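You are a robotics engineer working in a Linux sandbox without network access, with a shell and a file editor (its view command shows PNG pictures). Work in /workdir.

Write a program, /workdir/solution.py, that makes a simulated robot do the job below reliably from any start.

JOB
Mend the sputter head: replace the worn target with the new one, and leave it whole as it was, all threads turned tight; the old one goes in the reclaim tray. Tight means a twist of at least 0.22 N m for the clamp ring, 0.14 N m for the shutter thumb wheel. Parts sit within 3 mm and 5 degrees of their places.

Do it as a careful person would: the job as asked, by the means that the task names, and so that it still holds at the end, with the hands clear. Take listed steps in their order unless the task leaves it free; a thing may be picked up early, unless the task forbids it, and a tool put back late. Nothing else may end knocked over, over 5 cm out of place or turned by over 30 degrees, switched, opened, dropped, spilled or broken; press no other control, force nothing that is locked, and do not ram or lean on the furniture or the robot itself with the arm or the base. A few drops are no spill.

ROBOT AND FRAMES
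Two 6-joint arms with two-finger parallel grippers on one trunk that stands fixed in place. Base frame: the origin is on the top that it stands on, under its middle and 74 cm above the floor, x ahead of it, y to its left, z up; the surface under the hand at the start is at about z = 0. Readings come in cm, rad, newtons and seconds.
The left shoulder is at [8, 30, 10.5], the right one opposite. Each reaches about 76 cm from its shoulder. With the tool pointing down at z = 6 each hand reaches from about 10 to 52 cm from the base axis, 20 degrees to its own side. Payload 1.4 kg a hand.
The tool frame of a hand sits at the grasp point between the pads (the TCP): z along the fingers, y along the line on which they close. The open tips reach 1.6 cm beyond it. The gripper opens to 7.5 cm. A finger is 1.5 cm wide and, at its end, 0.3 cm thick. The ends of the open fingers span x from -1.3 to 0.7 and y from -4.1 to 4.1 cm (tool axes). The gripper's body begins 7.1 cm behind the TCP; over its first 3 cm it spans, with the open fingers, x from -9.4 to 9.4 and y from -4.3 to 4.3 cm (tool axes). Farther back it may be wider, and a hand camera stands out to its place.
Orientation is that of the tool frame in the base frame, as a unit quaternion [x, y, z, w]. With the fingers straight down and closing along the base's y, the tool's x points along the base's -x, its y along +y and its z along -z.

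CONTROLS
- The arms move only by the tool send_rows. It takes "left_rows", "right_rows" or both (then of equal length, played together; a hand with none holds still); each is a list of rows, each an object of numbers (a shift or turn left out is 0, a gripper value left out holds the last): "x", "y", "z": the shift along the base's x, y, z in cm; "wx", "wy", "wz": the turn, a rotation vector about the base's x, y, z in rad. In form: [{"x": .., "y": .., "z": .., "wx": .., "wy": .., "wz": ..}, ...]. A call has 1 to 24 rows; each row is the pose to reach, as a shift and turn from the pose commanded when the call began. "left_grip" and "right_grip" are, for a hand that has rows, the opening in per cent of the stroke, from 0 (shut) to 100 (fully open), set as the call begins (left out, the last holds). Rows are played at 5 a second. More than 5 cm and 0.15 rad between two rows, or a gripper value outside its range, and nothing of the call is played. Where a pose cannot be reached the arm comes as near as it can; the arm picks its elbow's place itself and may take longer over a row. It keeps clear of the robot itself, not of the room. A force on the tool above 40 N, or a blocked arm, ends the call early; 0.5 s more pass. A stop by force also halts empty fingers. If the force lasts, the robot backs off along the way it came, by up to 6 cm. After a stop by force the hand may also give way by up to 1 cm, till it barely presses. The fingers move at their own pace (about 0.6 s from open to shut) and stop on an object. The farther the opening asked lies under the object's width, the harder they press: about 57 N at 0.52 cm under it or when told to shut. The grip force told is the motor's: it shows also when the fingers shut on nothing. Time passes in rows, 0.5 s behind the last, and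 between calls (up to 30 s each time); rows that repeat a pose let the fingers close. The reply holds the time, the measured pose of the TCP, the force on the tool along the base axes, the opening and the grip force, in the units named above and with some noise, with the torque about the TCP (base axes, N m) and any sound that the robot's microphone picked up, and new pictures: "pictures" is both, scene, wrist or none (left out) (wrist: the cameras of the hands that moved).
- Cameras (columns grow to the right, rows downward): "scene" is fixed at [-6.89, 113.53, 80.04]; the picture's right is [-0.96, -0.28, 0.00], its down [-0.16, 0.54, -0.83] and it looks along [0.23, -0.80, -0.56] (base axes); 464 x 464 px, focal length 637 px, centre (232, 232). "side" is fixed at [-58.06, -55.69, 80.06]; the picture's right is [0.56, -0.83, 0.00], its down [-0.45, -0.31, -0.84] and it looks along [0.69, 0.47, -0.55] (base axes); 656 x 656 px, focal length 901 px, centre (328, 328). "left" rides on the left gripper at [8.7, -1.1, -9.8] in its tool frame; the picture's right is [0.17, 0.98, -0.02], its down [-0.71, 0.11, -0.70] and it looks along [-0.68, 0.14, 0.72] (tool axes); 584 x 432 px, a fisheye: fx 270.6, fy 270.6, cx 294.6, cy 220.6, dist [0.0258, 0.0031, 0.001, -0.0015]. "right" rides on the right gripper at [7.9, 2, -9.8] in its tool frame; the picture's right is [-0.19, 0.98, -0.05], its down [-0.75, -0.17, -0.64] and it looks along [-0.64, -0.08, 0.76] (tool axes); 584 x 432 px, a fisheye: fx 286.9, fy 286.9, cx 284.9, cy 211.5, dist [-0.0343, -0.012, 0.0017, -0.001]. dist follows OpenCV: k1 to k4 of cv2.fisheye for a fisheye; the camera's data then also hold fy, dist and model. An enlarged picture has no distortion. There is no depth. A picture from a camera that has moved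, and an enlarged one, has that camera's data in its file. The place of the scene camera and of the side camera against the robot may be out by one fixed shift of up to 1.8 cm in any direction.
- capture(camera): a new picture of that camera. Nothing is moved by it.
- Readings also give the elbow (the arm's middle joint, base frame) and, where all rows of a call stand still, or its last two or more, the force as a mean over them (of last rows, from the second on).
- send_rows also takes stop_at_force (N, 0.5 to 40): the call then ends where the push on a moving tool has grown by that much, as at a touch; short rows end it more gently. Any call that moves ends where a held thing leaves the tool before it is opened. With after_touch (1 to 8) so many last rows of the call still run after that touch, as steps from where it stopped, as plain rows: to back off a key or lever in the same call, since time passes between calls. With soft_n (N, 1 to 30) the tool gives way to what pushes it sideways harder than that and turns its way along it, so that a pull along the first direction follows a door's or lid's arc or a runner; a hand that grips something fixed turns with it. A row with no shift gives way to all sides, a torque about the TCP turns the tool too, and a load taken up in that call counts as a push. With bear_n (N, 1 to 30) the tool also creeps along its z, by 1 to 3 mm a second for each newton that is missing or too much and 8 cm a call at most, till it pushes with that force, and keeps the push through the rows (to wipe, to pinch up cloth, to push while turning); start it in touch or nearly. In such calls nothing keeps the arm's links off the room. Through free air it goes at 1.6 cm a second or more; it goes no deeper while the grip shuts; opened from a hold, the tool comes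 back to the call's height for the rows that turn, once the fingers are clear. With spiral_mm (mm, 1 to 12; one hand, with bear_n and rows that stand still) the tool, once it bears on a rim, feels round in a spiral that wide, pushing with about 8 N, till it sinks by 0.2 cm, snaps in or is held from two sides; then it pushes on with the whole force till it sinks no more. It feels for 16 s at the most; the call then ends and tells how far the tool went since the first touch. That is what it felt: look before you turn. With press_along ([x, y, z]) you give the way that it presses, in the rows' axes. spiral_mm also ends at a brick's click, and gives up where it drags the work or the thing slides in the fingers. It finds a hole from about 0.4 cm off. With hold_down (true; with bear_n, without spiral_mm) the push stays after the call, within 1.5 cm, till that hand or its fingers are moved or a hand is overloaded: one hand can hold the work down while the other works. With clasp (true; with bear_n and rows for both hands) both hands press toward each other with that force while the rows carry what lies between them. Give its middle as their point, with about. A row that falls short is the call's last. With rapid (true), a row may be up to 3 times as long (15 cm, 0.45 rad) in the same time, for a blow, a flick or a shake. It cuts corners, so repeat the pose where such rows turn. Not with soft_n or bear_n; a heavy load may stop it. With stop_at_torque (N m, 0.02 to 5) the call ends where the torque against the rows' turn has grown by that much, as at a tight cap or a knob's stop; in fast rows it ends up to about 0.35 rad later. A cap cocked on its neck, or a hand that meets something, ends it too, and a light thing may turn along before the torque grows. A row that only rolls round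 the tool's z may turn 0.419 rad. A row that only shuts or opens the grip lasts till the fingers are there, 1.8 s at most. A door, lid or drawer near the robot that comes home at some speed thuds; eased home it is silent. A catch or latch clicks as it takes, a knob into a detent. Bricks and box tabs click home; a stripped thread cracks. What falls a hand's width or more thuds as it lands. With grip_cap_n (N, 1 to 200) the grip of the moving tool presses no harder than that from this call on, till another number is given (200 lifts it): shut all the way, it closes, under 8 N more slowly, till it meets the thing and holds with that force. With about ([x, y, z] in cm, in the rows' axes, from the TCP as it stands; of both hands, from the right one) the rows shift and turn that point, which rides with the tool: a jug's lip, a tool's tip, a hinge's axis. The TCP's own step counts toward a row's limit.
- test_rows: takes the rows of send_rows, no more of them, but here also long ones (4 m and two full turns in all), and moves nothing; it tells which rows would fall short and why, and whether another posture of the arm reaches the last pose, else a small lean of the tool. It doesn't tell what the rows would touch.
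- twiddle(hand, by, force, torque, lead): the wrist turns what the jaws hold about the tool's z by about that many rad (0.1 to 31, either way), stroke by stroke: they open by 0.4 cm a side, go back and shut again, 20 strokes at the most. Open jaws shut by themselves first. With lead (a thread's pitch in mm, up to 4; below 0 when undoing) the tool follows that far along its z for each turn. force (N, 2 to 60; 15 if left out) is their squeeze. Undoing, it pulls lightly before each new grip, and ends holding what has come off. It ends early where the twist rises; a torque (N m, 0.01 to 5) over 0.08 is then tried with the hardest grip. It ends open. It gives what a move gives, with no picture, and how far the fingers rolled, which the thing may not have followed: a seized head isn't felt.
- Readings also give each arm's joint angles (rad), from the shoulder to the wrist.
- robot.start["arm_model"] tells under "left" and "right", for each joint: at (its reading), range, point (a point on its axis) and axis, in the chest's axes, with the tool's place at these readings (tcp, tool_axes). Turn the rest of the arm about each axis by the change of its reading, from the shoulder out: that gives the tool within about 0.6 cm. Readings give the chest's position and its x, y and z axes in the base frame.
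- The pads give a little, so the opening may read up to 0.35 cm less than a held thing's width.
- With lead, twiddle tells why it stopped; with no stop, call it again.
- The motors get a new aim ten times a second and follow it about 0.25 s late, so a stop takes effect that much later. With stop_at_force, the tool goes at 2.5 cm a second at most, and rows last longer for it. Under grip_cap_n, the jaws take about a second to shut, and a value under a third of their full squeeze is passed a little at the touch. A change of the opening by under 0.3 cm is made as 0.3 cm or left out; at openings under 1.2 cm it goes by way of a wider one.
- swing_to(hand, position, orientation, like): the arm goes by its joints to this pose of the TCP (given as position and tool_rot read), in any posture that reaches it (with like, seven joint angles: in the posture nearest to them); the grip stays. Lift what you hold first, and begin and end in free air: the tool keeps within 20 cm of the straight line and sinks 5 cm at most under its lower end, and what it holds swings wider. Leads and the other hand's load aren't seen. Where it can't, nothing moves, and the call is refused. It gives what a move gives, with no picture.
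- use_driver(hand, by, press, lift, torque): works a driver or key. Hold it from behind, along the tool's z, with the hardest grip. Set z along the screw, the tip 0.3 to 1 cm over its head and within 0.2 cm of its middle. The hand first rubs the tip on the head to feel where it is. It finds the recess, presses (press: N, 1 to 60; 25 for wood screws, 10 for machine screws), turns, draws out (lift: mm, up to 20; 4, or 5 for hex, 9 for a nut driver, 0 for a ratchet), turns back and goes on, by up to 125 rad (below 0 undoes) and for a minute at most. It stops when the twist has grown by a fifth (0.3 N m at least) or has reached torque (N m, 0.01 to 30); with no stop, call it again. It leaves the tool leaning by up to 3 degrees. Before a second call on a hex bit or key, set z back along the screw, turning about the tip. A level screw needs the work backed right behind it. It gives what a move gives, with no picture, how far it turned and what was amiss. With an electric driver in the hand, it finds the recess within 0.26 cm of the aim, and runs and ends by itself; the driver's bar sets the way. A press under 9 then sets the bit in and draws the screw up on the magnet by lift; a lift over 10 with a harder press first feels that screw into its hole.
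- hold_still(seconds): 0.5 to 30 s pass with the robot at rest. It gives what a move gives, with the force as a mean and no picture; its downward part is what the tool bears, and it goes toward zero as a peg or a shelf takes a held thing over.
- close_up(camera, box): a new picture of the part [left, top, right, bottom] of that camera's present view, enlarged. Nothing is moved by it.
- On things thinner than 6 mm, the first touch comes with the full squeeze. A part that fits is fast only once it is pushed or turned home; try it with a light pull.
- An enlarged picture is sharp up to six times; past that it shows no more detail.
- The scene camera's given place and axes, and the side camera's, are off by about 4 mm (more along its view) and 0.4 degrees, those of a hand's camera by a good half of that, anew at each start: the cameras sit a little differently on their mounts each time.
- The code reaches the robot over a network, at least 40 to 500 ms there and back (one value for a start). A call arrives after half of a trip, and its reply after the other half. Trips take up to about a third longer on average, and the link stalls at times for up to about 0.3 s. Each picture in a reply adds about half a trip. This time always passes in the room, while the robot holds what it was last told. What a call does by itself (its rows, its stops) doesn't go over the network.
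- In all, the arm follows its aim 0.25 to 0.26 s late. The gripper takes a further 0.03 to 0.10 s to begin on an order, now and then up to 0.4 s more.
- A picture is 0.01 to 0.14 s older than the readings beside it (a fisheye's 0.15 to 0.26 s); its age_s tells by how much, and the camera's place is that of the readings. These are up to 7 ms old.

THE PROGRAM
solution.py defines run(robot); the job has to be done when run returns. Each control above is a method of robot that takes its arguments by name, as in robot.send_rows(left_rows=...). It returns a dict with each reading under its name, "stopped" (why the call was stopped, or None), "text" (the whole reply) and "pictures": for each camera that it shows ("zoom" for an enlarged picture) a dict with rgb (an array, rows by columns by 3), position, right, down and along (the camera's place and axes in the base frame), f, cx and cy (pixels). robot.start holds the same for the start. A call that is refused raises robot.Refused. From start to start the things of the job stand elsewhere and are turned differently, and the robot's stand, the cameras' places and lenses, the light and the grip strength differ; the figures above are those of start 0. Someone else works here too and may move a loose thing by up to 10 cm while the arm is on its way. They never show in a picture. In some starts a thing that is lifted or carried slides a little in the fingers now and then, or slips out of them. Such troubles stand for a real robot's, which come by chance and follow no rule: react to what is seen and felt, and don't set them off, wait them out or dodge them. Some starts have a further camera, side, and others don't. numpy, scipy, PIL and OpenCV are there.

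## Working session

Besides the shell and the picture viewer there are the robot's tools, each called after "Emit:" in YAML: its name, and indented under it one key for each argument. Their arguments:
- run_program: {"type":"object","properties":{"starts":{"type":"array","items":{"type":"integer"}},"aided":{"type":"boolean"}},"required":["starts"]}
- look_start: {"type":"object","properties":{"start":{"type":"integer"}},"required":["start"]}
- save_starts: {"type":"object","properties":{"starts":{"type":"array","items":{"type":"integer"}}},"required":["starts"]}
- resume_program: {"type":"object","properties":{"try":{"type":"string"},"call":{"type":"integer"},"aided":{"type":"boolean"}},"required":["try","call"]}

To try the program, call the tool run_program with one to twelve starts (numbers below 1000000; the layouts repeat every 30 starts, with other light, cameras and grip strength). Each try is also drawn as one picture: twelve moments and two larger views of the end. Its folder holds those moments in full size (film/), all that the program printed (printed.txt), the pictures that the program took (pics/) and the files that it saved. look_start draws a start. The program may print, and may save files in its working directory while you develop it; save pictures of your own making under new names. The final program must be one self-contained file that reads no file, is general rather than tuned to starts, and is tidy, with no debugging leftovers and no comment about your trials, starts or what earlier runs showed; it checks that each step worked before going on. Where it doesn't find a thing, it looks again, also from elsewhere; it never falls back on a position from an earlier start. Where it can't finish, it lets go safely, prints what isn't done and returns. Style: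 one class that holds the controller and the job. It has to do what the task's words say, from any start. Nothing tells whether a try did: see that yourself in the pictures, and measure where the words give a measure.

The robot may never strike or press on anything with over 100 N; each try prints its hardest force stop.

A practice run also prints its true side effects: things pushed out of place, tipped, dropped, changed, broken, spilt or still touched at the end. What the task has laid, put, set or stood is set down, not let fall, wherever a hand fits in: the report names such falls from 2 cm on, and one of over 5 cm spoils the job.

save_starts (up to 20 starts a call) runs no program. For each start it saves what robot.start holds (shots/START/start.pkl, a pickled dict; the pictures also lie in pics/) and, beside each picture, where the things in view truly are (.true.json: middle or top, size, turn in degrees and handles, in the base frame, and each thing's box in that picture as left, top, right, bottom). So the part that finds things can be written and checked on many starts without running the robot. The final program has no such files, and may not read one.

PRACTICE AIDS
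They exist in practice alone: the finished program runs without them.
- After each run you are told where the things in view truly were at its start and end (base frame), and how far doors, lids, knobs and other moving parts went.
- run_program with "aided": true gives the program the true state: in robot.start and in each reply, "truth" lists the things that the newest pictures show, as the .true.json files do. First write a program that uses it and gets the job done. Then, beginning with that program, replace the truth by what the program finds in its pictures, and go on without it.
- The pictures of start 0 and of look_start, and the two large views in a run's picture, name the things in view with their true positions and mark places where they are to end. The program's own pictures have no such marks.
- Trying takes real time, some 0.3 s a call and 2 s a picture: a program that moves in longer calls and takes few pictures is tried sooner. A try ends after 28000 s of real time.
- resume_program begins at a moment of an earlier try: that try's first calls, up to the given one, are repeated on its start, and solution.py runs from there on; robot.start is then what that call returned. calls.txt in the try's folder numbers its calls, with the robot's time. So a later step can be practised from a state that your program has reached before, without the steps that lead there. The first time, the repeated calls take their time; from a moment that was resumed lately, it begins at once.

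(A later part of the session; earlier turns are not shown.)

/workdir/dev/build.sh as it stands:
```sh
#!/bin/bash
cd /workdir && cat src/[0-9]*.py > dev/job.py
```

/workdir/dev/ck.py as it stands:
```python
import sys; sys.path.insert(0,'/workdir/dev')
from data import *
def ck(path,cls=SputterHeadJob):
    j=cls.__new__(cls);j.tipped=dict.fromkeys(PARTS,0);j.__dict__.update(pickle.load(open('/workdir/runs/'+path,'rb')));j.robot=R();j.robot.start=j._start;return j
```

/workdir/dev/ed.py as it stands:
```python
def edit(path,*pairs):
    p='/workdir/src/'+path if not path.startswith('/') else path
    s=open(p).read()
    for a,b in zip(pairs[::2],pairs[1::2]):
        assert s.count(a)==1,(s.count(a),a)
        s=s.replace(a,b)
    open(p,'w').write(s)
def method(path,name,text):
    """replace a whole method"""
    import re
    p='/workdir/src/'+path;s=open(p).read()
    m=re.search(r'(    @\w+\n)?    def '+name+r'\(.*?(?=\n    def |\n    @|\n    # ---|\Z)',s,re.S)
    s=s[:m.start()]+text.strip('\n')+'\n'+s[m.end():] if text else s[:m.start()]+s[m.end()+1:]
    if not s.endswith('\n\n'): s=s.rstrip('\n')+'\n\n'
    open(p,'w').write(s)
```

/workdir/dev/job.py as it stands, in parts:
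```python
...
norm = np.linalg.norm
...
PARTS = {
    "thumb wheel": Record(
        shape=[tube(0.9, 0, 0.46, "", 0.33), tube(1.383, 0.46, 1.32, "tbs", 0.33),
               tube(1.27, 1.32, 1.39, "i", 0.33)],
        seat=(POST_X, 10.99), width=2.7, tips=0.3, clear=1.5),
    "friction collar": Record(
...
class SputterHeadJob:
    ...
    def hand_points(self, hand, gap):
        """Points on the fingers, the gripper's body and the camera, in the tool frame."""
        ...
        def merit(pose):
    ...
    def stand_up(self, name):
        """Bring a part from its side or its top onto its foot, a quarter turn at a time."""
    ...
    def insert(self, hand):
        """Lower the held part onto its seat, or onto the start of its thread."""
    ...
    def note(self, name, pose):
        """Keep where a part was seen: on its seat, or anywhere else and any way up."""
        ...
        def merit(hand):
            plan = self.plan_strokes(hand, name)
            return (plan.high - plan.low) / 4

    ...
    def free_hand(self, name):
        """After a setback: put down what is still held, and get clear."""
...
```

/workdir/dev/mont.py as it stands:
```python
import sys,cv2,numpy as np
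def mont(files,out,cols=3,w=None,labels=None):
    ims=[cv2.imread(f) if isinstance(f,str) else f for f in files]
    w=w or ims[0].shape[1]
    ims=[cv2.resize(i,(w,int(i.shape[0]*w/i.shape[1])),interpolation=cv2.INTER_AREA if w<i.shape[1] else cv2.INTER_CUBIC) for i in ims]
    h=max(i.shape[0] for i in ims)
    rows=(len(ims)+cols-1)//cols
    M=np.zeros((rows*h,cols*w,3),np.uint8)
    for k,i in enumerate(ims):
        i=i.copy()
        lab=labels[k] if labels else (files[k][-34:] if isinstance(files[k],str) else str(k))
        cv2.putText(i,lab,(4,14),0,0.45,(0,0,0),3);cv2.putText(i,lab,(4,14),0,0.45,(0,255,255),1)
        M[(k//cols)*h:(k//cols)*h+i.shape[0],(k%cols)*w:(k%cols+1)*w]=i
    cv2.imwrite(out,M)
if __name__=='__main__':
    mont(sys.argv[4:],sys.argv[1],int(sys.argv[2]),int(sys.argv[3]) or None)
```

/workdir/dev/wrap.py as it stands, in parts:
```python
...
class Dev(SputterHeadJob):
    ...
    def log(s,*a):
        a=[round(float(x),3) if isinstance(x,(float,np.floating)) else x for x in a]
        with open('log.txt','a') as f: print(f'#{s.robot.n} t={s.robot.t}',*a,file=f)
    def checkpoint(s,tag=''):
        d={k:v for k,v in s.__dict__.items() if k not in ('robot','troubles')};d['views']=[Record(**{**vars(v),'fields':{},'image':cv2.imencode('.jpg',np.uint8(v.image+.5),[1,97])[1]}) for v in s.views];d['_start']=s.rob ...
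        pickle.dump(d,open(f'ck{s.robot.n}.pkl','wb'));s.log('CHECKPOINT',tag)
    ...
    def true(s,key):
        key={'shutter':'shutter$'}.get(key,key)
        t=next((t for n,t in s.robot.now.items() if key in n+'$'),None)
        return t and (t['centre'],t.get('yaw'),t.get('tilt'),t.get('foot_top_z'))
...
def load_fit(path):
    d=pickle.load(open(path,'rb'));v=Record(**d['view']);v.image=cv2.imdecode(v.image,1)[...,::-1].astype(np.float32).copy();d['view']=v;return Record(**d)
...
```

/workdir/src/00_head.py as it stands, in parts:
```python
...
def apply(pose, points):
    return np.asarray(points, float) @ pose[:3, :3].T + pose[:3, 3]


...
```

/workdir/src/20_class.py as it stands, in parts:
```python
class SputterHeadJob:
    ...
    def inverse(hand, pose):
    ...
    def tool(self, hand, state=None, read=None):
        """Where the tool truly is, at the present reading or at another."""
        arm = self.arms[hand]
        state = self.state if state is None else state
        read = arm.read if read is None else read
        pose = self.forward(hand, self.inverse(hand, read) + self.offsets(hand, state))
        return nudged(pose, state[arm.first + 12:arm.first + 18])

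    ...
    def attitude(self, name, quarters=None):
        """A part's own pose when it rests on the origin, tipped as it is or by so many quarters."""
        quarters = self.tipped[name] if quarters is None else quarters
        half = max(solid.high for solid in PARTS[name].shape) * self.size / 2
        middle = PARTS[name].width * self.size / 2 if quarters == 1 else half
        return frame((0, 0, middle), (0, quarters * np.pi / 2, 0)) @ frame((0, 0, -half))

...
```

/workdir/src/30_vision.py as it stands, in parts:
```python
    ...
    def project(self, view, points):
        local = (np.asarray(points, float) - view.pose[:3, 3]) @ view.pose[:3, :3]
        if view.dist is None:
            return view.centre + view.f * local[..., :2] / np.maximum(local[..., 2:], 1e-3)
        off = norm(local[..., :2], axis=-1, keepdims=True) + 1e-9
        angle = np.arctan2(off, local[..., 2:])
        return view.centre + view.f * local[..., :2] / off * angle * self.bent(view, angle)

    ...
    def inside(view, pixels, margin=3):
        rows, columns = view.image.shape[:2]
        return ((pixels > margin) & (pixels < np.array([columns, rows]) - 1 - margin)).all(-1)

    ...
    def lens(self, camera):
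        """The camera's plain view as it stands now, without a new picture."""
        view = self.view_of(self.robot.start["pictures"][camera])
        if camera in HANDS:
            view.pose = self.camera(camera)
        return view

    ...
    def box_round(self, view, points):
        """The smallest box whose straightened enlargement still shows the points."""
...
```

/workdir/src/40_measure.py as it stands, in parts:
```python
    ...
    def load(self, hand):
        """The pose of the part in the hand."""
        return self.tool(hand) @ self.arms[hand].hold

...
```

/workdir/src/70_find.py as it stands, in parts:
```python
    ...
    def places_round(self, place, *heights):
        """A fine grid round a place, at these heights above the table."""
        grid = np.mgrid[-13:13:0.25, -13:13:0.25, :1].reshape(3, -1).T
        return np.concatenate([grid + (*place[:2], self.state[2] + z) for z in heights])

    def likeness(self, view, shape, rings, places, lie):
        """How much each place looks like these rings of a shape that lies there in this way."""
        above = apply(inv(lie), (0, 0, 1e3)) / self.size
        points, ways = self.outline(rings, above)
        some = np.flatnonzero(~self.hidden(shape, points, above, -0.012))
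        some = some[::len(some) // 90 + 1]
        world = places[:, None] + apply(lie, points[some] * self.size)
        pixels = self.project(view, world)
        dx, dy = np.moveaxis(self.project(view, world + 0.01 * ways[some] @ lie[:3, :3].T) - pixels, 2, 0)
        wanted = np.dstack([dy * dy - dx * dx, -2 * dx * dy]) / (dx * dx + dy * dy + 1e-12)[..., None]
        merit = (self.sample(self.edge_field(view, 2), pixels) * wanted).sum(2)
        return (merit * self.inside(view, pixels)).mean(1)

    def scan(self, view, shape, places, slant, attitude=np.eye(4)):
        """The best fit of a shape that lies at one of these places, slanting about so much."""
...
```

Emit:
resume_program:
  try: "027_start162"
  call: 211
  aided: true

```text
start 162: the program ran to its end; ended at 484 s after 36 calls; force stops 0; side effects: none; picture: runs/028_start162/film.png
truly, at the start (base frame, cm): head flange middle [22.7, 11.3, 5.1], turned -45.0 degrees; new target middle [28.2, 45.4, 0.7], turned -120.0 degrees; aperture ring middle [22.7, 11.3, 6.1], turned -45.0 degrees; shutter middle [24.2, 9.8, 7.9], turned -45.0 degrees; friction collar middle [26.8, 7.3, 9.2], turned -45.0 degrees; cathode shield middle [22.7, 11.3, 3.3], turned -45.0 degrees; shutter thumb wheel middle [26.8, 7.2, 10.3], turned -45.0 degrees; spu scrap top [17.8, -12.9, -0.4], turned -115.0 degrees; leaflet middle [48.8, 24.9, 12.2], turned -102.0 degrees; orange duster middle [38.4, -20.9, 1.4], its own corners [[37.5, -18.9, -0.6], [36.8, -29.8, -0.5], [33.6, -14.5, 0.4], [41.5, -10.9, -0.6]], 18% lying open; spares board middle [30.0, 46.4, -0.3], turned -113.0 degrees; reclaim tray middle [17.8, -12.9, 0.4], turned -115.0 degrees; code reader book-in key middle [79.2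, 19.3, 2.2], slid to -0.0 (shut 0.0, open 0.3); jar lid middle [71.8, -2.0, 7.3], turned 62.0 degrees; sample jar middle [71.8, -2.0, 3.5], turned 62.0 degrees
truly, at the end (base frame, cm): head flange middle [22.7, 11.3, 5.1], turned -45.0 degrees; new target middle [28.2, 45.4, 0.7], turned -120.0 degrees; aperture ring middle [15.9, 47.9, 4.8], turned 61.0 degrees; shutter middle [24.3, 30.2, 0.0], turned 0.0 degrees; friction collar middle [12.0, 2.5, -0.3], turned -73.0 degrees; clamp ring middle [19.8, 37.9, 0.2], turned -105.0 degrees; cathode shield middle [16.0, 47.9, 2.0], turned 62.0 degrees; shutter thumb wheel middle [30.0, 24.4, -0.1], turned -177.0 degrees; worn target middle [17.6, -12.8, 1.2], turned -165.0 degrees; spu scrap top [17.8, -12.9, -0.4], turned -115.0 degrees; spares board middle [30.0, 46.4, -0.3], turned -113.0 degrees; orange duster middle [38.4, -20.9, 1.4], its own corners [[37.5, -18.9, -0.6], [36.8, -29.8, -0.5], [33.6, -14.5, 0.4], [41.5, -10.9, -0.6]], 18% lying open; leaflet middle [48.8, 24.9, 12.2], turned -102.0 degrees; reclaim tray middle [17.8, -12.9, 0.4], turned -115.0 degrees
truly, parts that move: code reader book-in key slides from 0 (shut) to 3 (open) mm: -0 at the start, -0 to -0 on the way, -0 at the end
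at 211
DONE 483.4
```

```bash
cd /workdir && cut -c1-170 runs/028_start162/log.txt; rm -f v/a.jpg; python3 dev/mont.py v/a.jpg 4 420 runs/028_start162/fits/*_target.jpg
```

```text
#211 t=0 RECOVER worn target stopped in row 7 (left hand): the held thing left the tool; the commanded pose is now the measured one
#211 t=0 CHECKPOINT recover worn target
#216 t=413.7   fit head 0.577 d [0.05 0.1  0.07] [-0.2 -0.   0.1]
#216 t=413.7 use left -> left
#218 t=416.6   scan 0.345 0.345 [21.67  4.09  0.13] 1.025
#218 t=416.6   fit target 0.343 d [-0. -0.  0.] [ 0. -0.  0.]
#218 t=416.6   fit target 0.289 d [-0.08  0.1  -0.31] [-3.7 -2.6  0. ]
#219 t=416.6   fit target 0.097 d [-0.08 -0.34  0.01] [ 3.2  8.8 -0.1]
#219 t=416.6   fit target 0.141 0.09 tilt 169 d [ 0.4  -0.04  0.48] [-0.1 -9.9  0.1]
#219 t=416.6   scan 0.512 0.252 [18.09 14.17  1.11] 96.351
#219 t=416.6   fit target 0.488 0.425 tilt 96 d [ 0. -0.  0.] [-0. -0.  0.]
#219 t=416.6   scan 0.312 0.312 [11.86  2.23  1.07] 176.504
#219 t=416.6   fit target 0.302 tilt 177 d [-0. -0.  0.] [-0.  0. -0.]
#220 t=416.6   fit target 0.113 tilt 173 d [ 0.02  0.25 -0.28] [-1.6  2.8  0. ]
#220 t=416.6   fit target 0.224 d [ 0.48  0.16 -0.4 ] [ 1.5 -2.7 -0. ]
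#220 t=416.6 use left -> left
#222 t=427.9   scan 0.583 0.583 [21.62  9.65  0.49] 7.939
#222 t=427.9   fit target 0.509 d [0. 0. 0.] [-0.  0.  0.]
#222 t=427.9   fit target 0.378 d [-0.   -0.12 -0.77] [-0.8 -1.5 -0.4]
#223 t=427.9   fit target 0.104 d [ 0.34 -0.17  0.23] [ 5.6  4.1 -0.6]
#223 t=427.9   fit target 0.227 tilt 169 d [0.17 0.44 0.87] [ 0.6  3.6 -0.2]
#223 t=427.9   scan 0.635 0.243 [17.78 13.34  1.38] 96.062
#223 t=427.9   fit target 0.643 0.246 tilt 96 d [ 0. -0.  0.] [-0. -0.  0.]
#223 t=427.9   scan 0.652 0.652 [21.16  4.76  2.42] 173.293
#223 t=427.9   fit target 0.653 tilt 173 d [-0.  0.  0.] [ 0. -0.  0.]
#224 t=427.9   fit target 0.323 tilt 165 d [ 0.15 -0.03  0.41] [ 1.8 19.4  0.9]
#224 t=427.9   fit target 0.167 d [0.01 0.02 0.1 ] [ 1.4 -6.7 -0.2]
#224 t=427.9 use left -> left
#226 t=439.7   scan 0.393 0.393 [21.02  5.04  0.1 ] 3.795
#226 t=439.7   fit target 0.396 d [-0.  0.  0.] [-0. -0.  0.]
#226 t=439.7   fit target 0.314 d [ 0.31 -0.08 -0.35] [0.  1.8 0. ]
#227 t=439.7   fit target 0.117 d [ 0.08 -0.45  0.35] [-4.8 -8.1  0. ]
#227 t=439.7   fit target 0.164 tilt 154 d [-0.01 -0.64  0.42] [ -0.2 -23.2   0.6]
#227 t=439.7   scan 0.666 0.666 [20.6   4.71  1.8 ] 87.402
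#227 t=439.7   fit target 0.667 tilt 87 d [-0. -0.  0.] [ 0. -0.  0.]
#228 t=439.7   fit target 0.659 tilt 90 d [0.16 0.25 0.61] [-0.3  2.3  0.1]
#228 t=439.7   fit target 0.644 tilt 91 d [0.15 0.24 0.52] [-0.2  1.8  0.2]
#228 t=439.7 find_part left worn target -> True ([20.8, 5.2, 2.1], -84.0, 90, [0.0, 4.2])
#228 t=439.7 CHECKPOINT step 5 discard worn target flange ([22.7, 11.3, 5.1], -45.0, 0, [-0.7, 11.0])
#228 t=439.7 plan_grip left worn target -> 0.86 ([20.8, 5.2, 2.1], -84.0, 90, [0.0, 4.2])
#228 t=439.7 plan_grip right worn target -> 0.86 ([20.8, 5.2, 2.1], -84.0, 90, [0.0, 4.2])
#228 t=439.7 use left -> left
#228 t=439.7 plan_grip left worn target -> 0.86 ([20.8, 5.2, 2.1], -84.0, 90, [0.0, 4.2])
#231 t=453.3   fit target 0.622 tilt 91 d [-0.13 -0.21 -0.11] [-0.1  0.8 -0.1]
#232 t=455.4   settle 1 [ 0.02 -0.05  0.12] [ 0.1 -0.2  0.1]
#233 t=457.2   settle 1 [-0.02 -0.06  0.02] [-0.3 -0.2 -0.1]
#236 t=461.3   fit target 0.548 tilt 91 d [ 0.05  0.   -0.07] [ 0.1 -0.  -0.3]
#236 t=461.3 pick worn target -> left ([20.7, 5.3, 3.3], -84.0, 90, [1.2, 5.5])
#238 t=465.5 find_tray left -> True
#240 t=469.0   fit target 0.55 tilt 90 d [-0.04 -0.02  0.01] [-0.1  0.1  0.3]
#241 t=471.2   settle 1 [-0.06  0.16  0.4 ] [0.1 0.1 0.4] load-seat [ -4.78 -24.27  -3.95] ([17.8, -12.7, 1.2], -165.0, 90, [-1.0, 3.3])
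#243 t=474.4 set_down left -> 
#244 t=474.4   fit target 0.567 tilt 90 d [-0.21 -0.06  0.13] [-0.1 -0.  -0.3]
#246 t=477.8 find_tray left -> True
```

View /workdir/v/a.jpg

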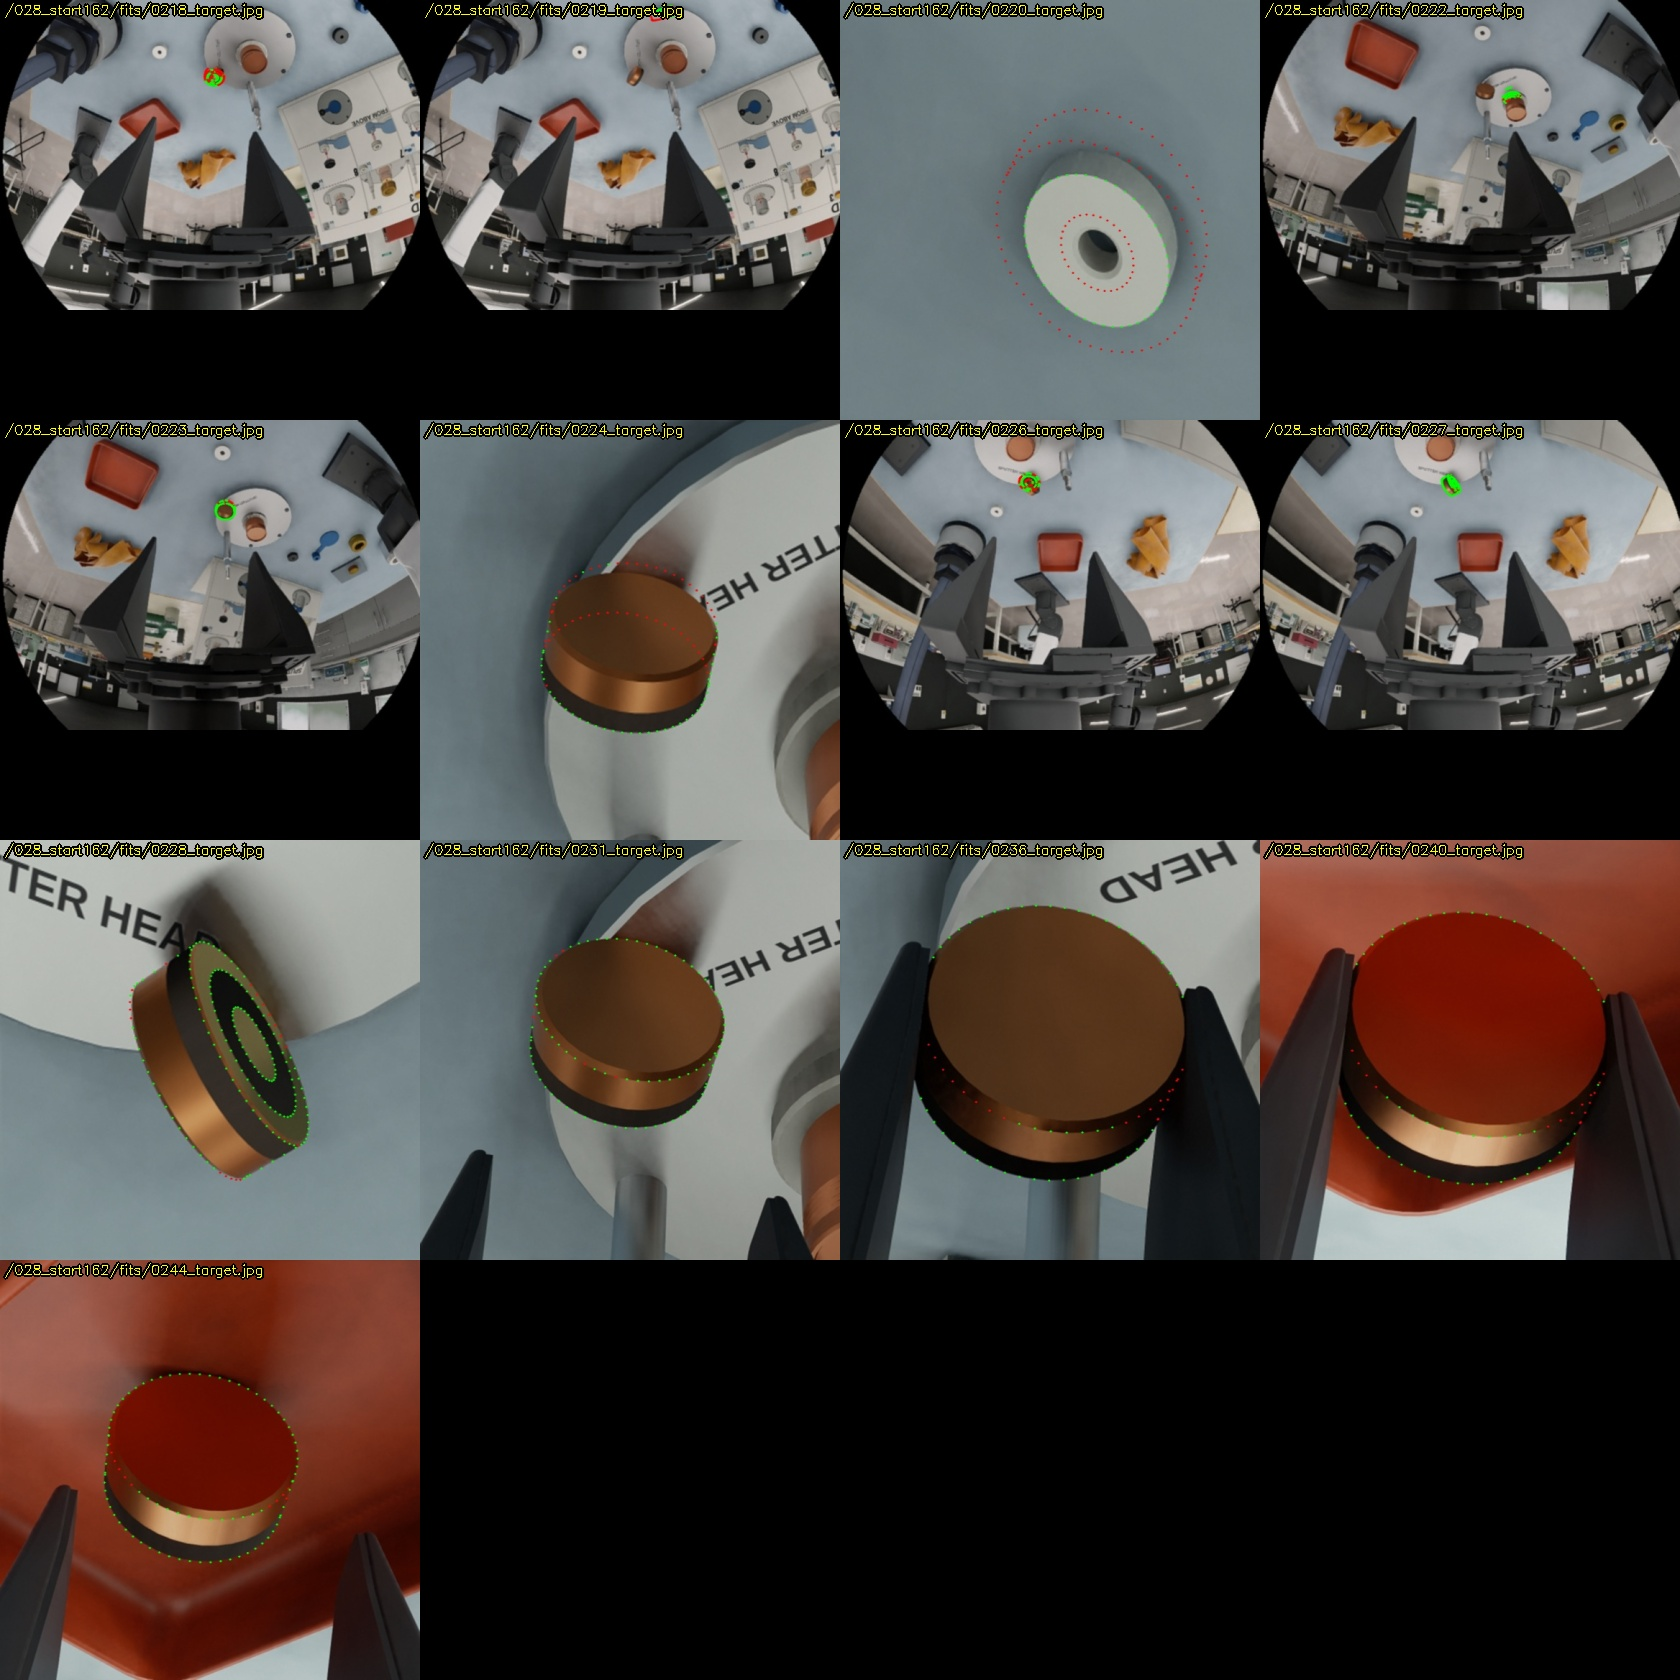

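```bash
cd /workdir && cat > dev/t_side.py <<'E'
import sys,glob,time; sys.path.insert(0,'/workdir/dev')
from wrap import *
from ck import ck
j=ck('027_start162/ck211.pkl')
T=np.array([20.8,5.2,2.1])
for p in sorted(glob.glob('runs/02[78]_start162/fits/02[1-9]*_target.pkl')):
    f=load_fit(p)
    if f.view.dist is None or not j.inside(f.view,j.project(f.view,T),12): continue
    t=time.time()
    r=j.scan(f.view,PARTS['worn target'].shape,j.places_round(np.array([20,3,0.]),.5),.08,j.attitude('worn target',1))
    print(p[5:],'%.2f %.2f'%(r.score,r.credit),'off %.1f'%norm(apply(r.pose,(0,0,.6))-T),'%.1fs'%(time.time()-t))
E
python3 dev/t_side.py; python3 - <<'E'
import sys; sys.path.insert(0,'dev')
from ed import *
edit('70_find.py','''        return (merit * self.inside(view, pixels)).mean(1)
''','''        merit *= self.inside(view, pixels)
        # Edges that run across most of the others have to match too.
        across = (wanted * wanted.mean(1, keepdims=True)).sum(2) < 0
        return np.minimum(merit.mean(1), 1.5 * (merit * across).sum(1) / (across.sum(1) + 1))
''')
E
bash dev/build.sh; echo; python3 dev/t_side.py
```

```text
027_start162/fits/0218_target.pkl 0.32 0.30 off 8.5 2.9s
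027_start162/fits/0220_target.pkl 0.52 0.32 off 8.6 2.8s
027_start162/fits/0222_target.pkl 0.55 0.26 off 14.7 2.7s
027_start162/fits/0232_target.pkl 0.25 0.22 off 4.0 2.8s
027_start162/fits/0234_target.pkl 0.64 0.24 off 8.9 2.8s
027_start162/fits/0236_target.pkl 0.63 0.33 off 6.5 2.5s
027_start162/fits/0237_target.pkl 0.63 0.37 off 6.5 2.4s
027_start162/fits/0247_target.pkl 0.35 0.33 off 15.2 2.8s
027_start162/fits/0249_target.pkl 0.52 0.25 off 8.5 2.7s
027_start162/fits/0251_target.pkl 0.68 0.68 off 0.7 2.8s
027_start162/fits/0273_target.pkl 0.57 0.20 off 4.7 2.8s
027_start162/fits/0275_target.pkl 0.55 0.34 off 6.4 2.5s
027_start162/fits/0277_target.pkl 0.31 0.31 off 10.3 2.6s
027_start162/fits/0279_target.pkl 0.52 0.12 off 13.9 2.7s
027_start162/fits/0281_target.pkl 0.72 0.42 off 2.2 2.5s
027_start162/fits/0283_target.pkl 0.79 0.45 off 10.1 2.6s
027_start162/fits/0285_target.pkl 0.76 0.29 off 6.5 2.5s
027_start162/fits/0287_target.pkl 0.72 0.42 off 0.5 2.6s
027_start162/fits/0289_target.pkl 0.51 0.24 off 8.9 2.8s
028_start162/fits/0218_target.pkl 0.53 0.25 off 9.4 2.7s
028_start162/fits/0219_target.pkl 0.53 0.25 off 9.4 2.9s
028_start162/fits/0222_target.pkl 0.61 0.28 off 9.2 2.7s
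028_start162/fits/0223_target.pkl 0.61 0.28 off 9.2 2.8s
028_start162/fits/0226_target.pkl 0.67 0.67 off 0.6 2.8s
028_start162/fits/0227_target.pkl 0.67 0.67 off 0.6 2.8s

027_start162/fits/0218_target.pkl 0.39 0.35 off 15.3 3.0s
027_start162/fits/0220_target.pkl 0.78 0.78 off 0.9 2.0s
027_start162/fits/0222_target.pkl 0.66 0.66 off 0.7 2.1s
027_start162/fits/0232_target.pkl 0.77 0.77 off 0.7 2.8s
027_start162/fits/0234_target.pkl 0.76 0.76 off 0.8 2.1s
027_start162/fits/0236_target.pkl 0.70 0.70 off 0.7 2.3s
027_start162/fits/0237_target.pkl 0.70 0.70 off 0.7 2.2s
027_start162/fits/0247_target.pkl 0.72 0.72 off 0.7 2.1s
027_start162/fits/0249_target.pkl 0.71 0.71 off 1.0 2.0s
027_start162/fits/0251_target.pkl 0.68 0.68 off 0.7 2.2s
027_start162/fits/0273_target.pkl 0.77 0.77 off 1.2 2.0s
027_start162/fits/0275_target.pkl 0.47 0.47 off 6.9 2.8s
027_start162/fits/0277_target.pkl 0.51 0.51 off 1.1 3.1s
027_start162/fits/0279_target.pkl 0.80 0.80 off 1.2 2.0s
027_start162/fits/0281_target.pkl 0.57 0.57 off 1.1 2.3s
027_start162/fits/0283_target.pkl 0.56 0.56 off 1.1 2.4s
027_start162/fits/0285_target.pkl 0.71 0.71 off 0.8 2.5s
027_start162/fits/0287_target.pkl 0.43 0.43 off 0.9 3.0s
027_start162/fits/0289_target.pkl 0.76 0.76 off 0.8 2.2s
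028_start162/fits/0218_target.pkl 0.58 0.39 off 1.2 3.2s
028_start162/fits/0219_target.pkl 0.58 0.39 off 1.2 3.1s
028_start162/fits/0222_target.pkl 0.75 0.75 off 0.8 2.1s
028_start162/fits/0223_target.pkl 0.75 0.75 off 0.8 2.1s
028_start162/fits/0226_target.pkl 0.66 0.66 off 0.7 2.1s
028_start162/fits/0227_target.pkl 0.66 0.66 off 0.7 2.2s
```

```bash
cd /workdir && grep "CHECKPOINT step 6" runs/027_start{159,178,166}/log.txt | cut -c1-100; cat > dev/topple.py <<'E'
from wrap import *
class Done(Exception): pass
class T(Dev):
    fake=False
    def attitude(s,name,quarters=None):
        a=super().attitude(name,quarters)
        return a@super().attitude(name,2) if s.fake==name and quarters is None else a
    def find_part(s,hand,place,name):
        if s.fake: s.fake=False;Dev.find_part(s,hand,place,name);raise Done
        return Dev.find_part(s,hand,place,name)
    def lower(s,hand):
        n=s.robot.n;super().lower(hand);s.log('lower',s.robot.n-n,s.load(hand)[:3,3],s.true(s.arms[hand].held),s.inverse(hand,s.tool(hand)))
        s.robot.close_up(camera='scene',box=s.box_round(s.lens('scene'),apply(s.tool(hand),s.hand_points(hand,9))))
    def topple(s,name):
        s.log('TOPPLE',name);s.note(name,s.lying[name]@s.attitude(name)@s.attitude(name,2));s.fake=name
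        try: s.stand_up(name)
        except Done: pass
        s.fake=False;print(name,'toppled',s.tipped[name],s.true(name),s.robot.n)
def test(robot,ck,plan):
    j=T(robot,ck)
    for name,n in plan:
        try:
            for _ in range(n): j.topple(name)
            j.checkpoint('toppled '+name);j.stand_up(name);print(name,'righted',j.tipped[name],j.true(name),j.robot.n)
        except RuntimeError as e:
            print(name,'FAIL',e,j.robot.n);j.fake=False;j.checkpoint('fail');j.free_hand(name)
        except Exception: print(traceback.format_exc()[-1200:]);return
    return j
E
n=$(grep "CHECKPOINT step 6" runs/027_start159/log.txt | cut -d' ' -f1 | tr -d '#'); cat > solution.py <<E
import sys; sys.path.insert(0,'/workdir/dev')
from topple import *
def run(robot): test(robot,'027_start159/ck$n.pkl',[('new target',2),('clamp ring',2),('friction collar',1),('shield',1)])
E
```

```text
runs/027_start159/log.txt:#220 t=372.6 CHECKPOINT step 6 put_on new target flange ([24.1, 10.8, 5.1]
runs/027_start178/log.txt:#237 t=401.4 CHECKPOINT step 6 put_on new target flange ([23.4, -8.2, 6.0]
runs/027_start166/log.txt:#220 t=366.8 CHECKPOINT step 6 put_on new target flange ([30.3, 16.8, 5.7]
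```

Emit:
resume_program:
  try: "027_start159"
  call: 220
  aided: true

```text
start 159: the program ran to its end; ended at 789 s after 236 calls; force stops 1, the hardest at 45 N; side effects: none; picture: runs/029_start159/film.png
truly, at the start (base frame, cm): head flange middle [24.1, 10.8, 5.1], turned -111.0 degrees; new target middle [14.6, 47.4, 0.6], turned -70.0 degrees; aperture ring middle [24.1, 10.8, 6.1], turned -111.0 degrees; shutter middle [23.3, 8.7, 8.0], turned -111.0 degrees; friction collar middle [22.0, 5.3, 9.2], turned -111.0 degrees; cathode shield middle [24.1, 10.8, 3.2], turned -111.0 degrees; shutter thumb wheel middle [22.0, 5.3, 10.4], turned -111.0 degrees; spu scrap top [26.1, -15.9, -0.5], turned -61.0 degrees; leaflet middle [41.8, 20.2, 11.6], turned -78.0 degrees; orange duster middle [46.4, -16.1, 1.3], its own corners [[44.9, -14.4, -0.7], [47.9, -25.0, -0.6], [39.7, -11.6, 0.3], [46.0, -5.5, -0.8]], 18% lying open; reclaim tray middle [26.1, -15.9, 0.4], turned -61.0 degrees; spares board middle [13.1, 46.9, -0.4], turned -57.0 degrees; jar lid middle [66.8, 17.9, 7.2], turned 1.0 degrees; sample jar middle [66.8, 17.9, 3.4], turned 1.0 degrees; code reader book-in key middle [71.2, 35.6, 2.1], slid to -0.0 (shut 0.0, open 0.3)
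truly, at the end (base frame, cm): 
truly, parts that move: code reader book-in key slides from 0 (shut) to 3 (open) mm: -0 at the start, -0 to -0 on the way, -0 at the end
new target toppled 1 ([32.9, 48.2, 0.7], -139.0, 90, [-0.9, 2.3]) 253
new target toppled 2 ([33.0, 48.1, -0.2], 127.0, 180, [-0.8, 0.4]) 276
new target FAIL stopped in row 17 (left hand): the held thing left the tool; the commanded pose is now the measured one 316
clamp ring toppled 1 ([22.3, -2.8, 1.4], -116.0, 90, [-1.7, 4.5]) 350
clamp ring FAIL the fingers missed the clamp ring 358
friction collar toppled 1 None 391
friction collar righted 0 None 412
shield toppled 1 None 445
shield FAIL stopped in row 2 (left hand): the force on the tool passed its limit at 45 N (the readings are from after the stop); the commanded pose is now the measured one 453
```

```bash
cd /workdir && grep -v "settle\|use \|d \[ *-\?0\. \+-\?0\. \+-\?0\.\]" runs/029_start159/log.txt | cut -c1-150 | head -120
```

```text
#220 t=0 TOPPLE new target
#220 t=0 plan_grip left new target -> 1.0 ([14.6, 47.4, 0.6], -70.0, 0, [0.0, 1.2])
#220 t=0 plan_grip right new target -> -1.09 ([14.6, 47.4, 0.6], -70.0, 0, [0.0, 1.2])
#220 t=0 plan_grip left new target -> 1.0 ([14.6, 47.4, 0.6], -70.0, 0, [0.0, 1.2])
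#224 t=384.7   fit target 0.624 d [0.78 0.49 0.1 ] [0.7 1.3 0. ]
#230 t=392.0   fit target 0.67 0.67 d [ 0.09  0.03 -0.01] [-0.  -0.1  0.1]
#230 t=392.0 pick new target -> left ([14.5, 47.2, 1.8], -70.0, 1, [1.1, 2.4])
#236 t=403.1 lower 4 [34.01 48.04 -0.89] ([33.2, 48.0, 0.8], -50.0, 77, [-0.9, 2.5]) [ 1.02  0.55  0.3  -0.6  -0.66  1.17]
#241 t=410.3   scan 0.38 0.38 [23.25 49.46  1.91] 14.564
#242 t=410.3   fit target 0.203 d [-0.01 -0.04  0.25] [ 6.6 -8.4  0.4]
#242 t=410.3   fit target 0.234 tilt 161 d [-0.06 -0.09  0.17] [ 3.7 -2.9  0.3]
#242 t=410.3   scan 0.398 0.398 [22.52 47.89  4.07] 94.209
#243 t=410.3   fit target 0.278 tilt 102 d [-0.01  0.    0.08] [-7.3  2.3  1.8]
#243 t=410.3   fit target 0.176 tilt 76 d [-0.08 -0.05 -0.04] [-9.   2.6  1.2]
#243 t=410.3   scan 0.371 0.371 [23.26 49.64  2.76] 177.267
#244 t=410.3   fit target 0.168 tilt 170 d [-0.1   0.03 -0.07] [ 3.9 -7.8 -0.2]
#244 t=410.3   fit target 0.169 d [-0.03 -0.13  0.36] [  8.  -12.8  -0.4]
#246 t=421.4   scan 0.554 0.554 [45.33 37.6   1.7 ] 12.562
#247 t=421.4   fit target 0.355 d [-0.27  0.1  -0.51] [-1.9 12.6  0.6]
#247 t=421.4   fit target 0.379 tilt 177 d [ 0.2  -1.02 -0.21] [-4.7  8.5 -0. ]
#247 t=421.4   scan 0.545 0.545 [45.6  37.66  1.47] 90.985
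#248 t=421.4   fit target 0.314 tilt 79 d [ 0.04 -0.13 -0.12] [ 7.5 -9.3 -1.8]
#248 t=421.4   fit target 0.26 tilt 94 d [ 0.01 -0.2   0.27] [ 3.4 -4.2 -2.6]
#248 t=421.4   scan 0.531 0.531 [47.21 38.71  1.07] 178.091
#249 t=421.4   fit target 0.378 tilt 161 d [ 0.02 -0.17 -0.34] [-0.9 16.9 -0. ]
#249 t=421.4   fit target 0.339 d [-0.38 -0.05 -0.5 ] [ 4.9 10.8 -0.1]
#251 t=431.8   scan 0.627 0.627 [33.36 49.01 -0.26] 10.502
#251 t=431.8   fit target 0.409 d [-0.07 -0.06  2.32] [ 1.7 -3.6 -0.1]
#252 t=431.8   fit target 0.376 tilt 31 d [0.06 0.01 0.15] [19.4 11.7  1.8]
#252 t=431.8   fit target 0.334 tilt 147 d [ 0.37 -0.47  0.01] [20.6 14.1  2.2]
#252 t=431.8   scan 0.689 0.689 [34.02 48.17  0.21] 87.886
#253 t=431.8   fit target 0.585 tilt 88 d [-0.16  0.11  0.35] [-0.3 -0.3  0.6]
#253 t=431.8   fit target 0.624 tilt 92 d [-0.22  0.14  0.38] [ 0.  -0.   0.7]
#253 t=431.8 find_part left new target -> True ([32.9, 48.2, 0.7], -139.0, 90, [-0.9, 2.3])
#253 t=431.8 TOPPLE new target
#253 t=431.8 plan_grip left new target -> 0.23 ([32.9, 48.2, 0.7], -139.0, 90, [-0.9, 2.3])
#253 t=431.8 plan_grip right new target -> -1.09 ([32.9, 48.2, 0.7], -139.0, 90, [-0.9, 2.3])
#253 t=431.8 plan_grip left new target -> 0.23 ([32.9, 48.2, 0.7], -139.0, 90, [-0.9, 2.3])
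#257 t=444.4   fit target 0.7 tilt 89 d [ 0.43 -0.31  0.13] [ 0.6  0.5 -0.2]
#265 t=453.8   fit target 0.756 tilt 89 d [0.11 0.1  0.13] [ 0.1  0.2 -0.2]
#265 t=453.8 pick new target -> left ([32.9, 48.3, 1.9], 38.0, 90, [0.3, 3.6])
#270 t=462.0 lower 4 [34.07 47.86 -0.97] ([33.0, 48.0, 0.1], 127.0, 168, [-0.9, 1.0]) [ 1.    0.54  0.31 -0.63 -0.62  1.19]
#275 t=469.1   scan 0.748 0.748 [34.12 48.57 -1.26] 2.266
#276 t=469.1   fit target 0.48 d [-0.13 -0.06  0.17] [ 0.5 -3.2 -0. ]
#276 t=469.1   fit target 0.61 tilt 179 d [-0.35 -0.22  0.46] [ 0.3 -1.2 -0. ]
#276 t=469.1 find_part left new target -> True ([33.0, 48.1, -0.2], 127.0, 180, [-0.8, 0.4])
#276 t=469.1 CHECKPOINT toppled new target
#276 t=469.1 plan_grip left new target -> 1.0 ([33.0, 48.1, -0.2], 127.0, 180, [-0.8, 0.4])
#276 t=469.1 plan_grip right new target -> -1.09 ([33.0, 48.1, -0.2], 127.0, 180, [-0.8, 0.4])
#276 t=469.1 plan_grip left new target -> 1.0 ([33.0, 48.1, -0.2], 127.0, 180, [-0.8, 0.4])
#279 t=474.9   fit target 0.58 tilt 178 d [0.21 0.   0.13] [1.7 0.2 0. ]
#287 t=483.7   fit target 0.577 tilt 179 d [ 0.06 -0.09  0.03] [ 0.  -0.3  0.1]
#287 t=483.7 pick new target -> left ([32.7, 47.7, 0.7], 128.0, 179, [0.0, 1.3])
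#293 t=495.8 lower 4 [34.03 48.13 -0.75] ([33.3, 48.0, 0.8], -137.0, 102, [-1.1, 2.6]) [ 1.02  0.55  0.3  -0.59 -0.66  1.17]
#298 t=503.1   scan 0.37 0.37 [23.22 49.44  1.96] 15.538
#299 t=503.1   fit target 0.202 d [-0.04 -0.11  0.28] [ 1.4 -4.1 -0.1]
#299 t=503.1   fit target 0.233 tilt 161 d [-0.05 -0.04  0.12] [ 3.  -2.4  0.3]
#299 t=503.1   scan 0.353 0.353 [23.38 49.35  2.17] 91.182
#300 t=503.1   fit target 0.239 tilt 100 d [-0.14 -0.11  0.16] [-8.2  2.   2.8]
#300 t=503.1   fit target 0.135 tilt 84 d [-0.31  0.56  0.68] [-4.8  1.2  2.6]
#300 t=503.1   scan 0.368 0.368 [23.26 49.7   2.71] 177.769
#301 t=503.1   fit target 0.174 tilt 169 d [-0.13 -0.03 -0.02] [ 5.4 -8.5 -0.2]
#301 t=503.1   fit target 0.165 d [-0.04 -0.07  0.25] [  8.  -11.3  -0.3]
#303 t=514.2   scan 0.461 0.461 [27.69 46.46 -0.94] 19.39
#304 t=514.2   fit target 0.252 d [ 0.04  0.07 -0.09] [-5.7 -2.8  1.3]
#304 t=514.2   fit target 0.156 tilt 161 d [0.02 0.02 0.02] [-0.5 -0.9  0.2]
#304 t=514.2   scan 0.675 0.675 [35.58 49.12  0.45] 89.949
#305 t=514.2   fit target 0.54 tilt 90 d [-0.19 -0.37  0.42] [0.3 0.3 0.4]
#305 t=514.2   fit target 0.583 tilt 91 d [-0.23 -0.31  0.41] [0.7 0.6 0.8]
#305 t=514.2 find_part left new target -> True ([33.8, 49.0, 0.7], -139.0, 90, [-1.5, 2.9])
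#305 t=514.2 plan_grip left new target -> 0.24 ([33.8, 49.0, 0.7], -139.0, 90, [-1.5, 2.9])
#305 t=514.2 plan_grip right new target -> -1.09 ([33.8, 49.0, 0.7], -139.0, 90, [-1.5, 2.9])
#305 t=514.2 plan_grip left new target -> 0.24 ([33.8, 49.0, 0.7], -139.0, 90, [-1.5, 2.9])
#308 t=524.6   fit target 0.684 tilt 91 d [-0.31 -0.   -0.08] [0.8 0.7 0. ]
#315 t=533.3   fit target 0.702 tilt 91 d [ 0.22 -0.16 -0.06] [ 0.2  0.2 -0.1]
#315 t=533.3 pick new target -> left ([33.9, 48.9, 1.9], -138.0, 90, [-0.3, 4.0])
#316 t=538.0 CHECKPOINT fail
#319 t=542.8 TOPPLE clamp ring
#319 t=542.8 plan_grip left clamp ring -> 1.0 None
#319 t=542.8 plan_grip right clamp ring -> 1.0 None
#322 t=551.7   fit head 0.679 d [-1.47 -0.14 -0.08] [ 0.8  2.3 -1.3]
#325 t=555.7   fit head 0.643 d [-0.08 -0.12  0.03] [-0.2  0.7  0. ]
#328 t=561.7   fit head 0.591 d [-0.14 -0.14  0.01] [-0.3 -0.4  0.2]
#329 t=561.7 plan_grip right clamp ring -> 1.0 ([13.1, -5.4, 0.1], 74.0, 0, [-0.8, 1.1])
#332 t=568.1   fit ring 0.732 d [ 0.12  0.65 -0.27] [ 0.6  0.5 -0. ]
#339 t=576.8   fit ring 0.726 d [-0.05 -0.07 -0.02] [-0.1  0.1  0. ]
#339 t=576.8 pick clamp ring -> right ([12.9, -5.8, 1.3], 74.0, 1, [0.3, 2.4])
#343 t=588.6 lower 2 [23.65 -3.67  0.09] ([22.8, -3.2, 1.5], -137.0, 76, [-1.7, 4.8]) [ 1.45  0.5   0.33 -0.53 -0.68  1.1 ]
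#348 t=596.4   scan 0.36 0.36 [23.7  -2.87 -0.82] 3.895
#348 t=596.4   fit ring 0.552 d [-0.04 -0.05 -1.24] [-0.   1.3  0. ]
#349 t=596.4   fit ring 0.145 d [ 0.09  0.18 -0.45] [-9.7  6.   0.5]
#349 t=596.4   fit ring 0.135 tilt 172 d [ 0.4  -0.18 -0.13] [-4.4  4.6  0.3]
#349 t=596.4   scan 0.696 0.675 [23.97 -4.1   1.65] 91.726
#350 t=596.4   fit ring 0.566 tilt 90 d [ 0.05  0.08 -0.28] [0.8 1.6 1.2]
#350 t=596.4   fit ring 0.408 tilt 87 d [ 0.16  0.04 -0.31] [-0.4 -0.8 -0.3]
#350 t=596.4 find_part right clamp ring -> True ([22.3, -2.8, 1.4], -116.0, 90, [-1.7, 4.5])
#350 t=596.4 TOPPLE clamp ring
#350 t=596.4 plan_grip left clamp ring -> -1.69 ([22.3, -2.8, 1.4], -116.0, 90, [-1.7, 4.5])
#350 t=596.4 plan_grip right clamp ring -> 0.5 ([22.3, -2.8, 1.4], -116.0, 90, [-1.7, 4.5])
#350 t=596.4 plan_grip right clamp ring -> 0.5 ([22.3, -2.8, 1.4], -116.0, 90, [-1.7, 4.5])
#353 t=607.1   fit ring 0.536 tilt 89 d [-0.61  0.19  0.09] [0.4 0.9 0.8]
#358 t=616.8 CHECKPOINT fail
#361 t=621.9 TOPPLE friction collar
#361 t=621.9 plan_grip left friction collar -> 0.49 None
#361 t=621.9 plan_grip right friction collar -> 0.49 None
#362 t=626.2 plan_grip left friction collar -> 0.49 None
#366 t=635.2   fit collar 0.671 d [-0.17 -0.1   0.3 ] [-0.3 -0.2 -0. ]
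#373 t=643.4   fit collar 0.555 0.481 d [-0.04 -0.11 -0.02] [-0.   0.1  0.1]
#373 t=643.4 pick friction collar -> left None
#379 t=657.0 lower 4 [32.06 23.79 -0.78] None [ 0.3   0.38  0.57 -0.65 -0.61  1.08]
#384 t=664.2   scan 0.427 0.427 [18.86 12.32  0.06] 6.725
#384 t=664.2   fit collar 0.226 d [-0.06 -0.1   1.71] [ 1.6 -2.6 -0. ]
#385 t=664.2   fit collar 0.392 0.162 d [ 0.24  0.07 -0.51] [-4.2 -4.  -0.2]
#385 t=664.2   fit collar 0.345 0.219 tilt 167 d [ 0.19  0.22 -0.44] [-0.1 -6.1  0.1]
#385 t=664.2   scan 0.377 0.377 [24.92 12.84  1.08] 90.799
#386 t=664.2   fit collar 0.13 0.104 tilt 95 d [-0.13  0.35 -0.49] [-4.3  1.   1. ]
#386 t=664.2   fit collar 0.118 0.099 tilt 83 d [-0.04  0.34 -0.42] [-6.1  1.6  3.7]
#386 t=664.2   scan 0.419 0.419 [18.76 12.25  0.78] 176.515
#387 t=664.2   fit collar 0.401 0.057 tilt 168 d [ 0.19  0.29 -0.36] [-2.  -8.4  0. ]
#387 t=664.2   fit collar 0.24 0.124 d [ 0.11  0.6  -0.8 ] [-3.2 -2.5 -0.1]
```

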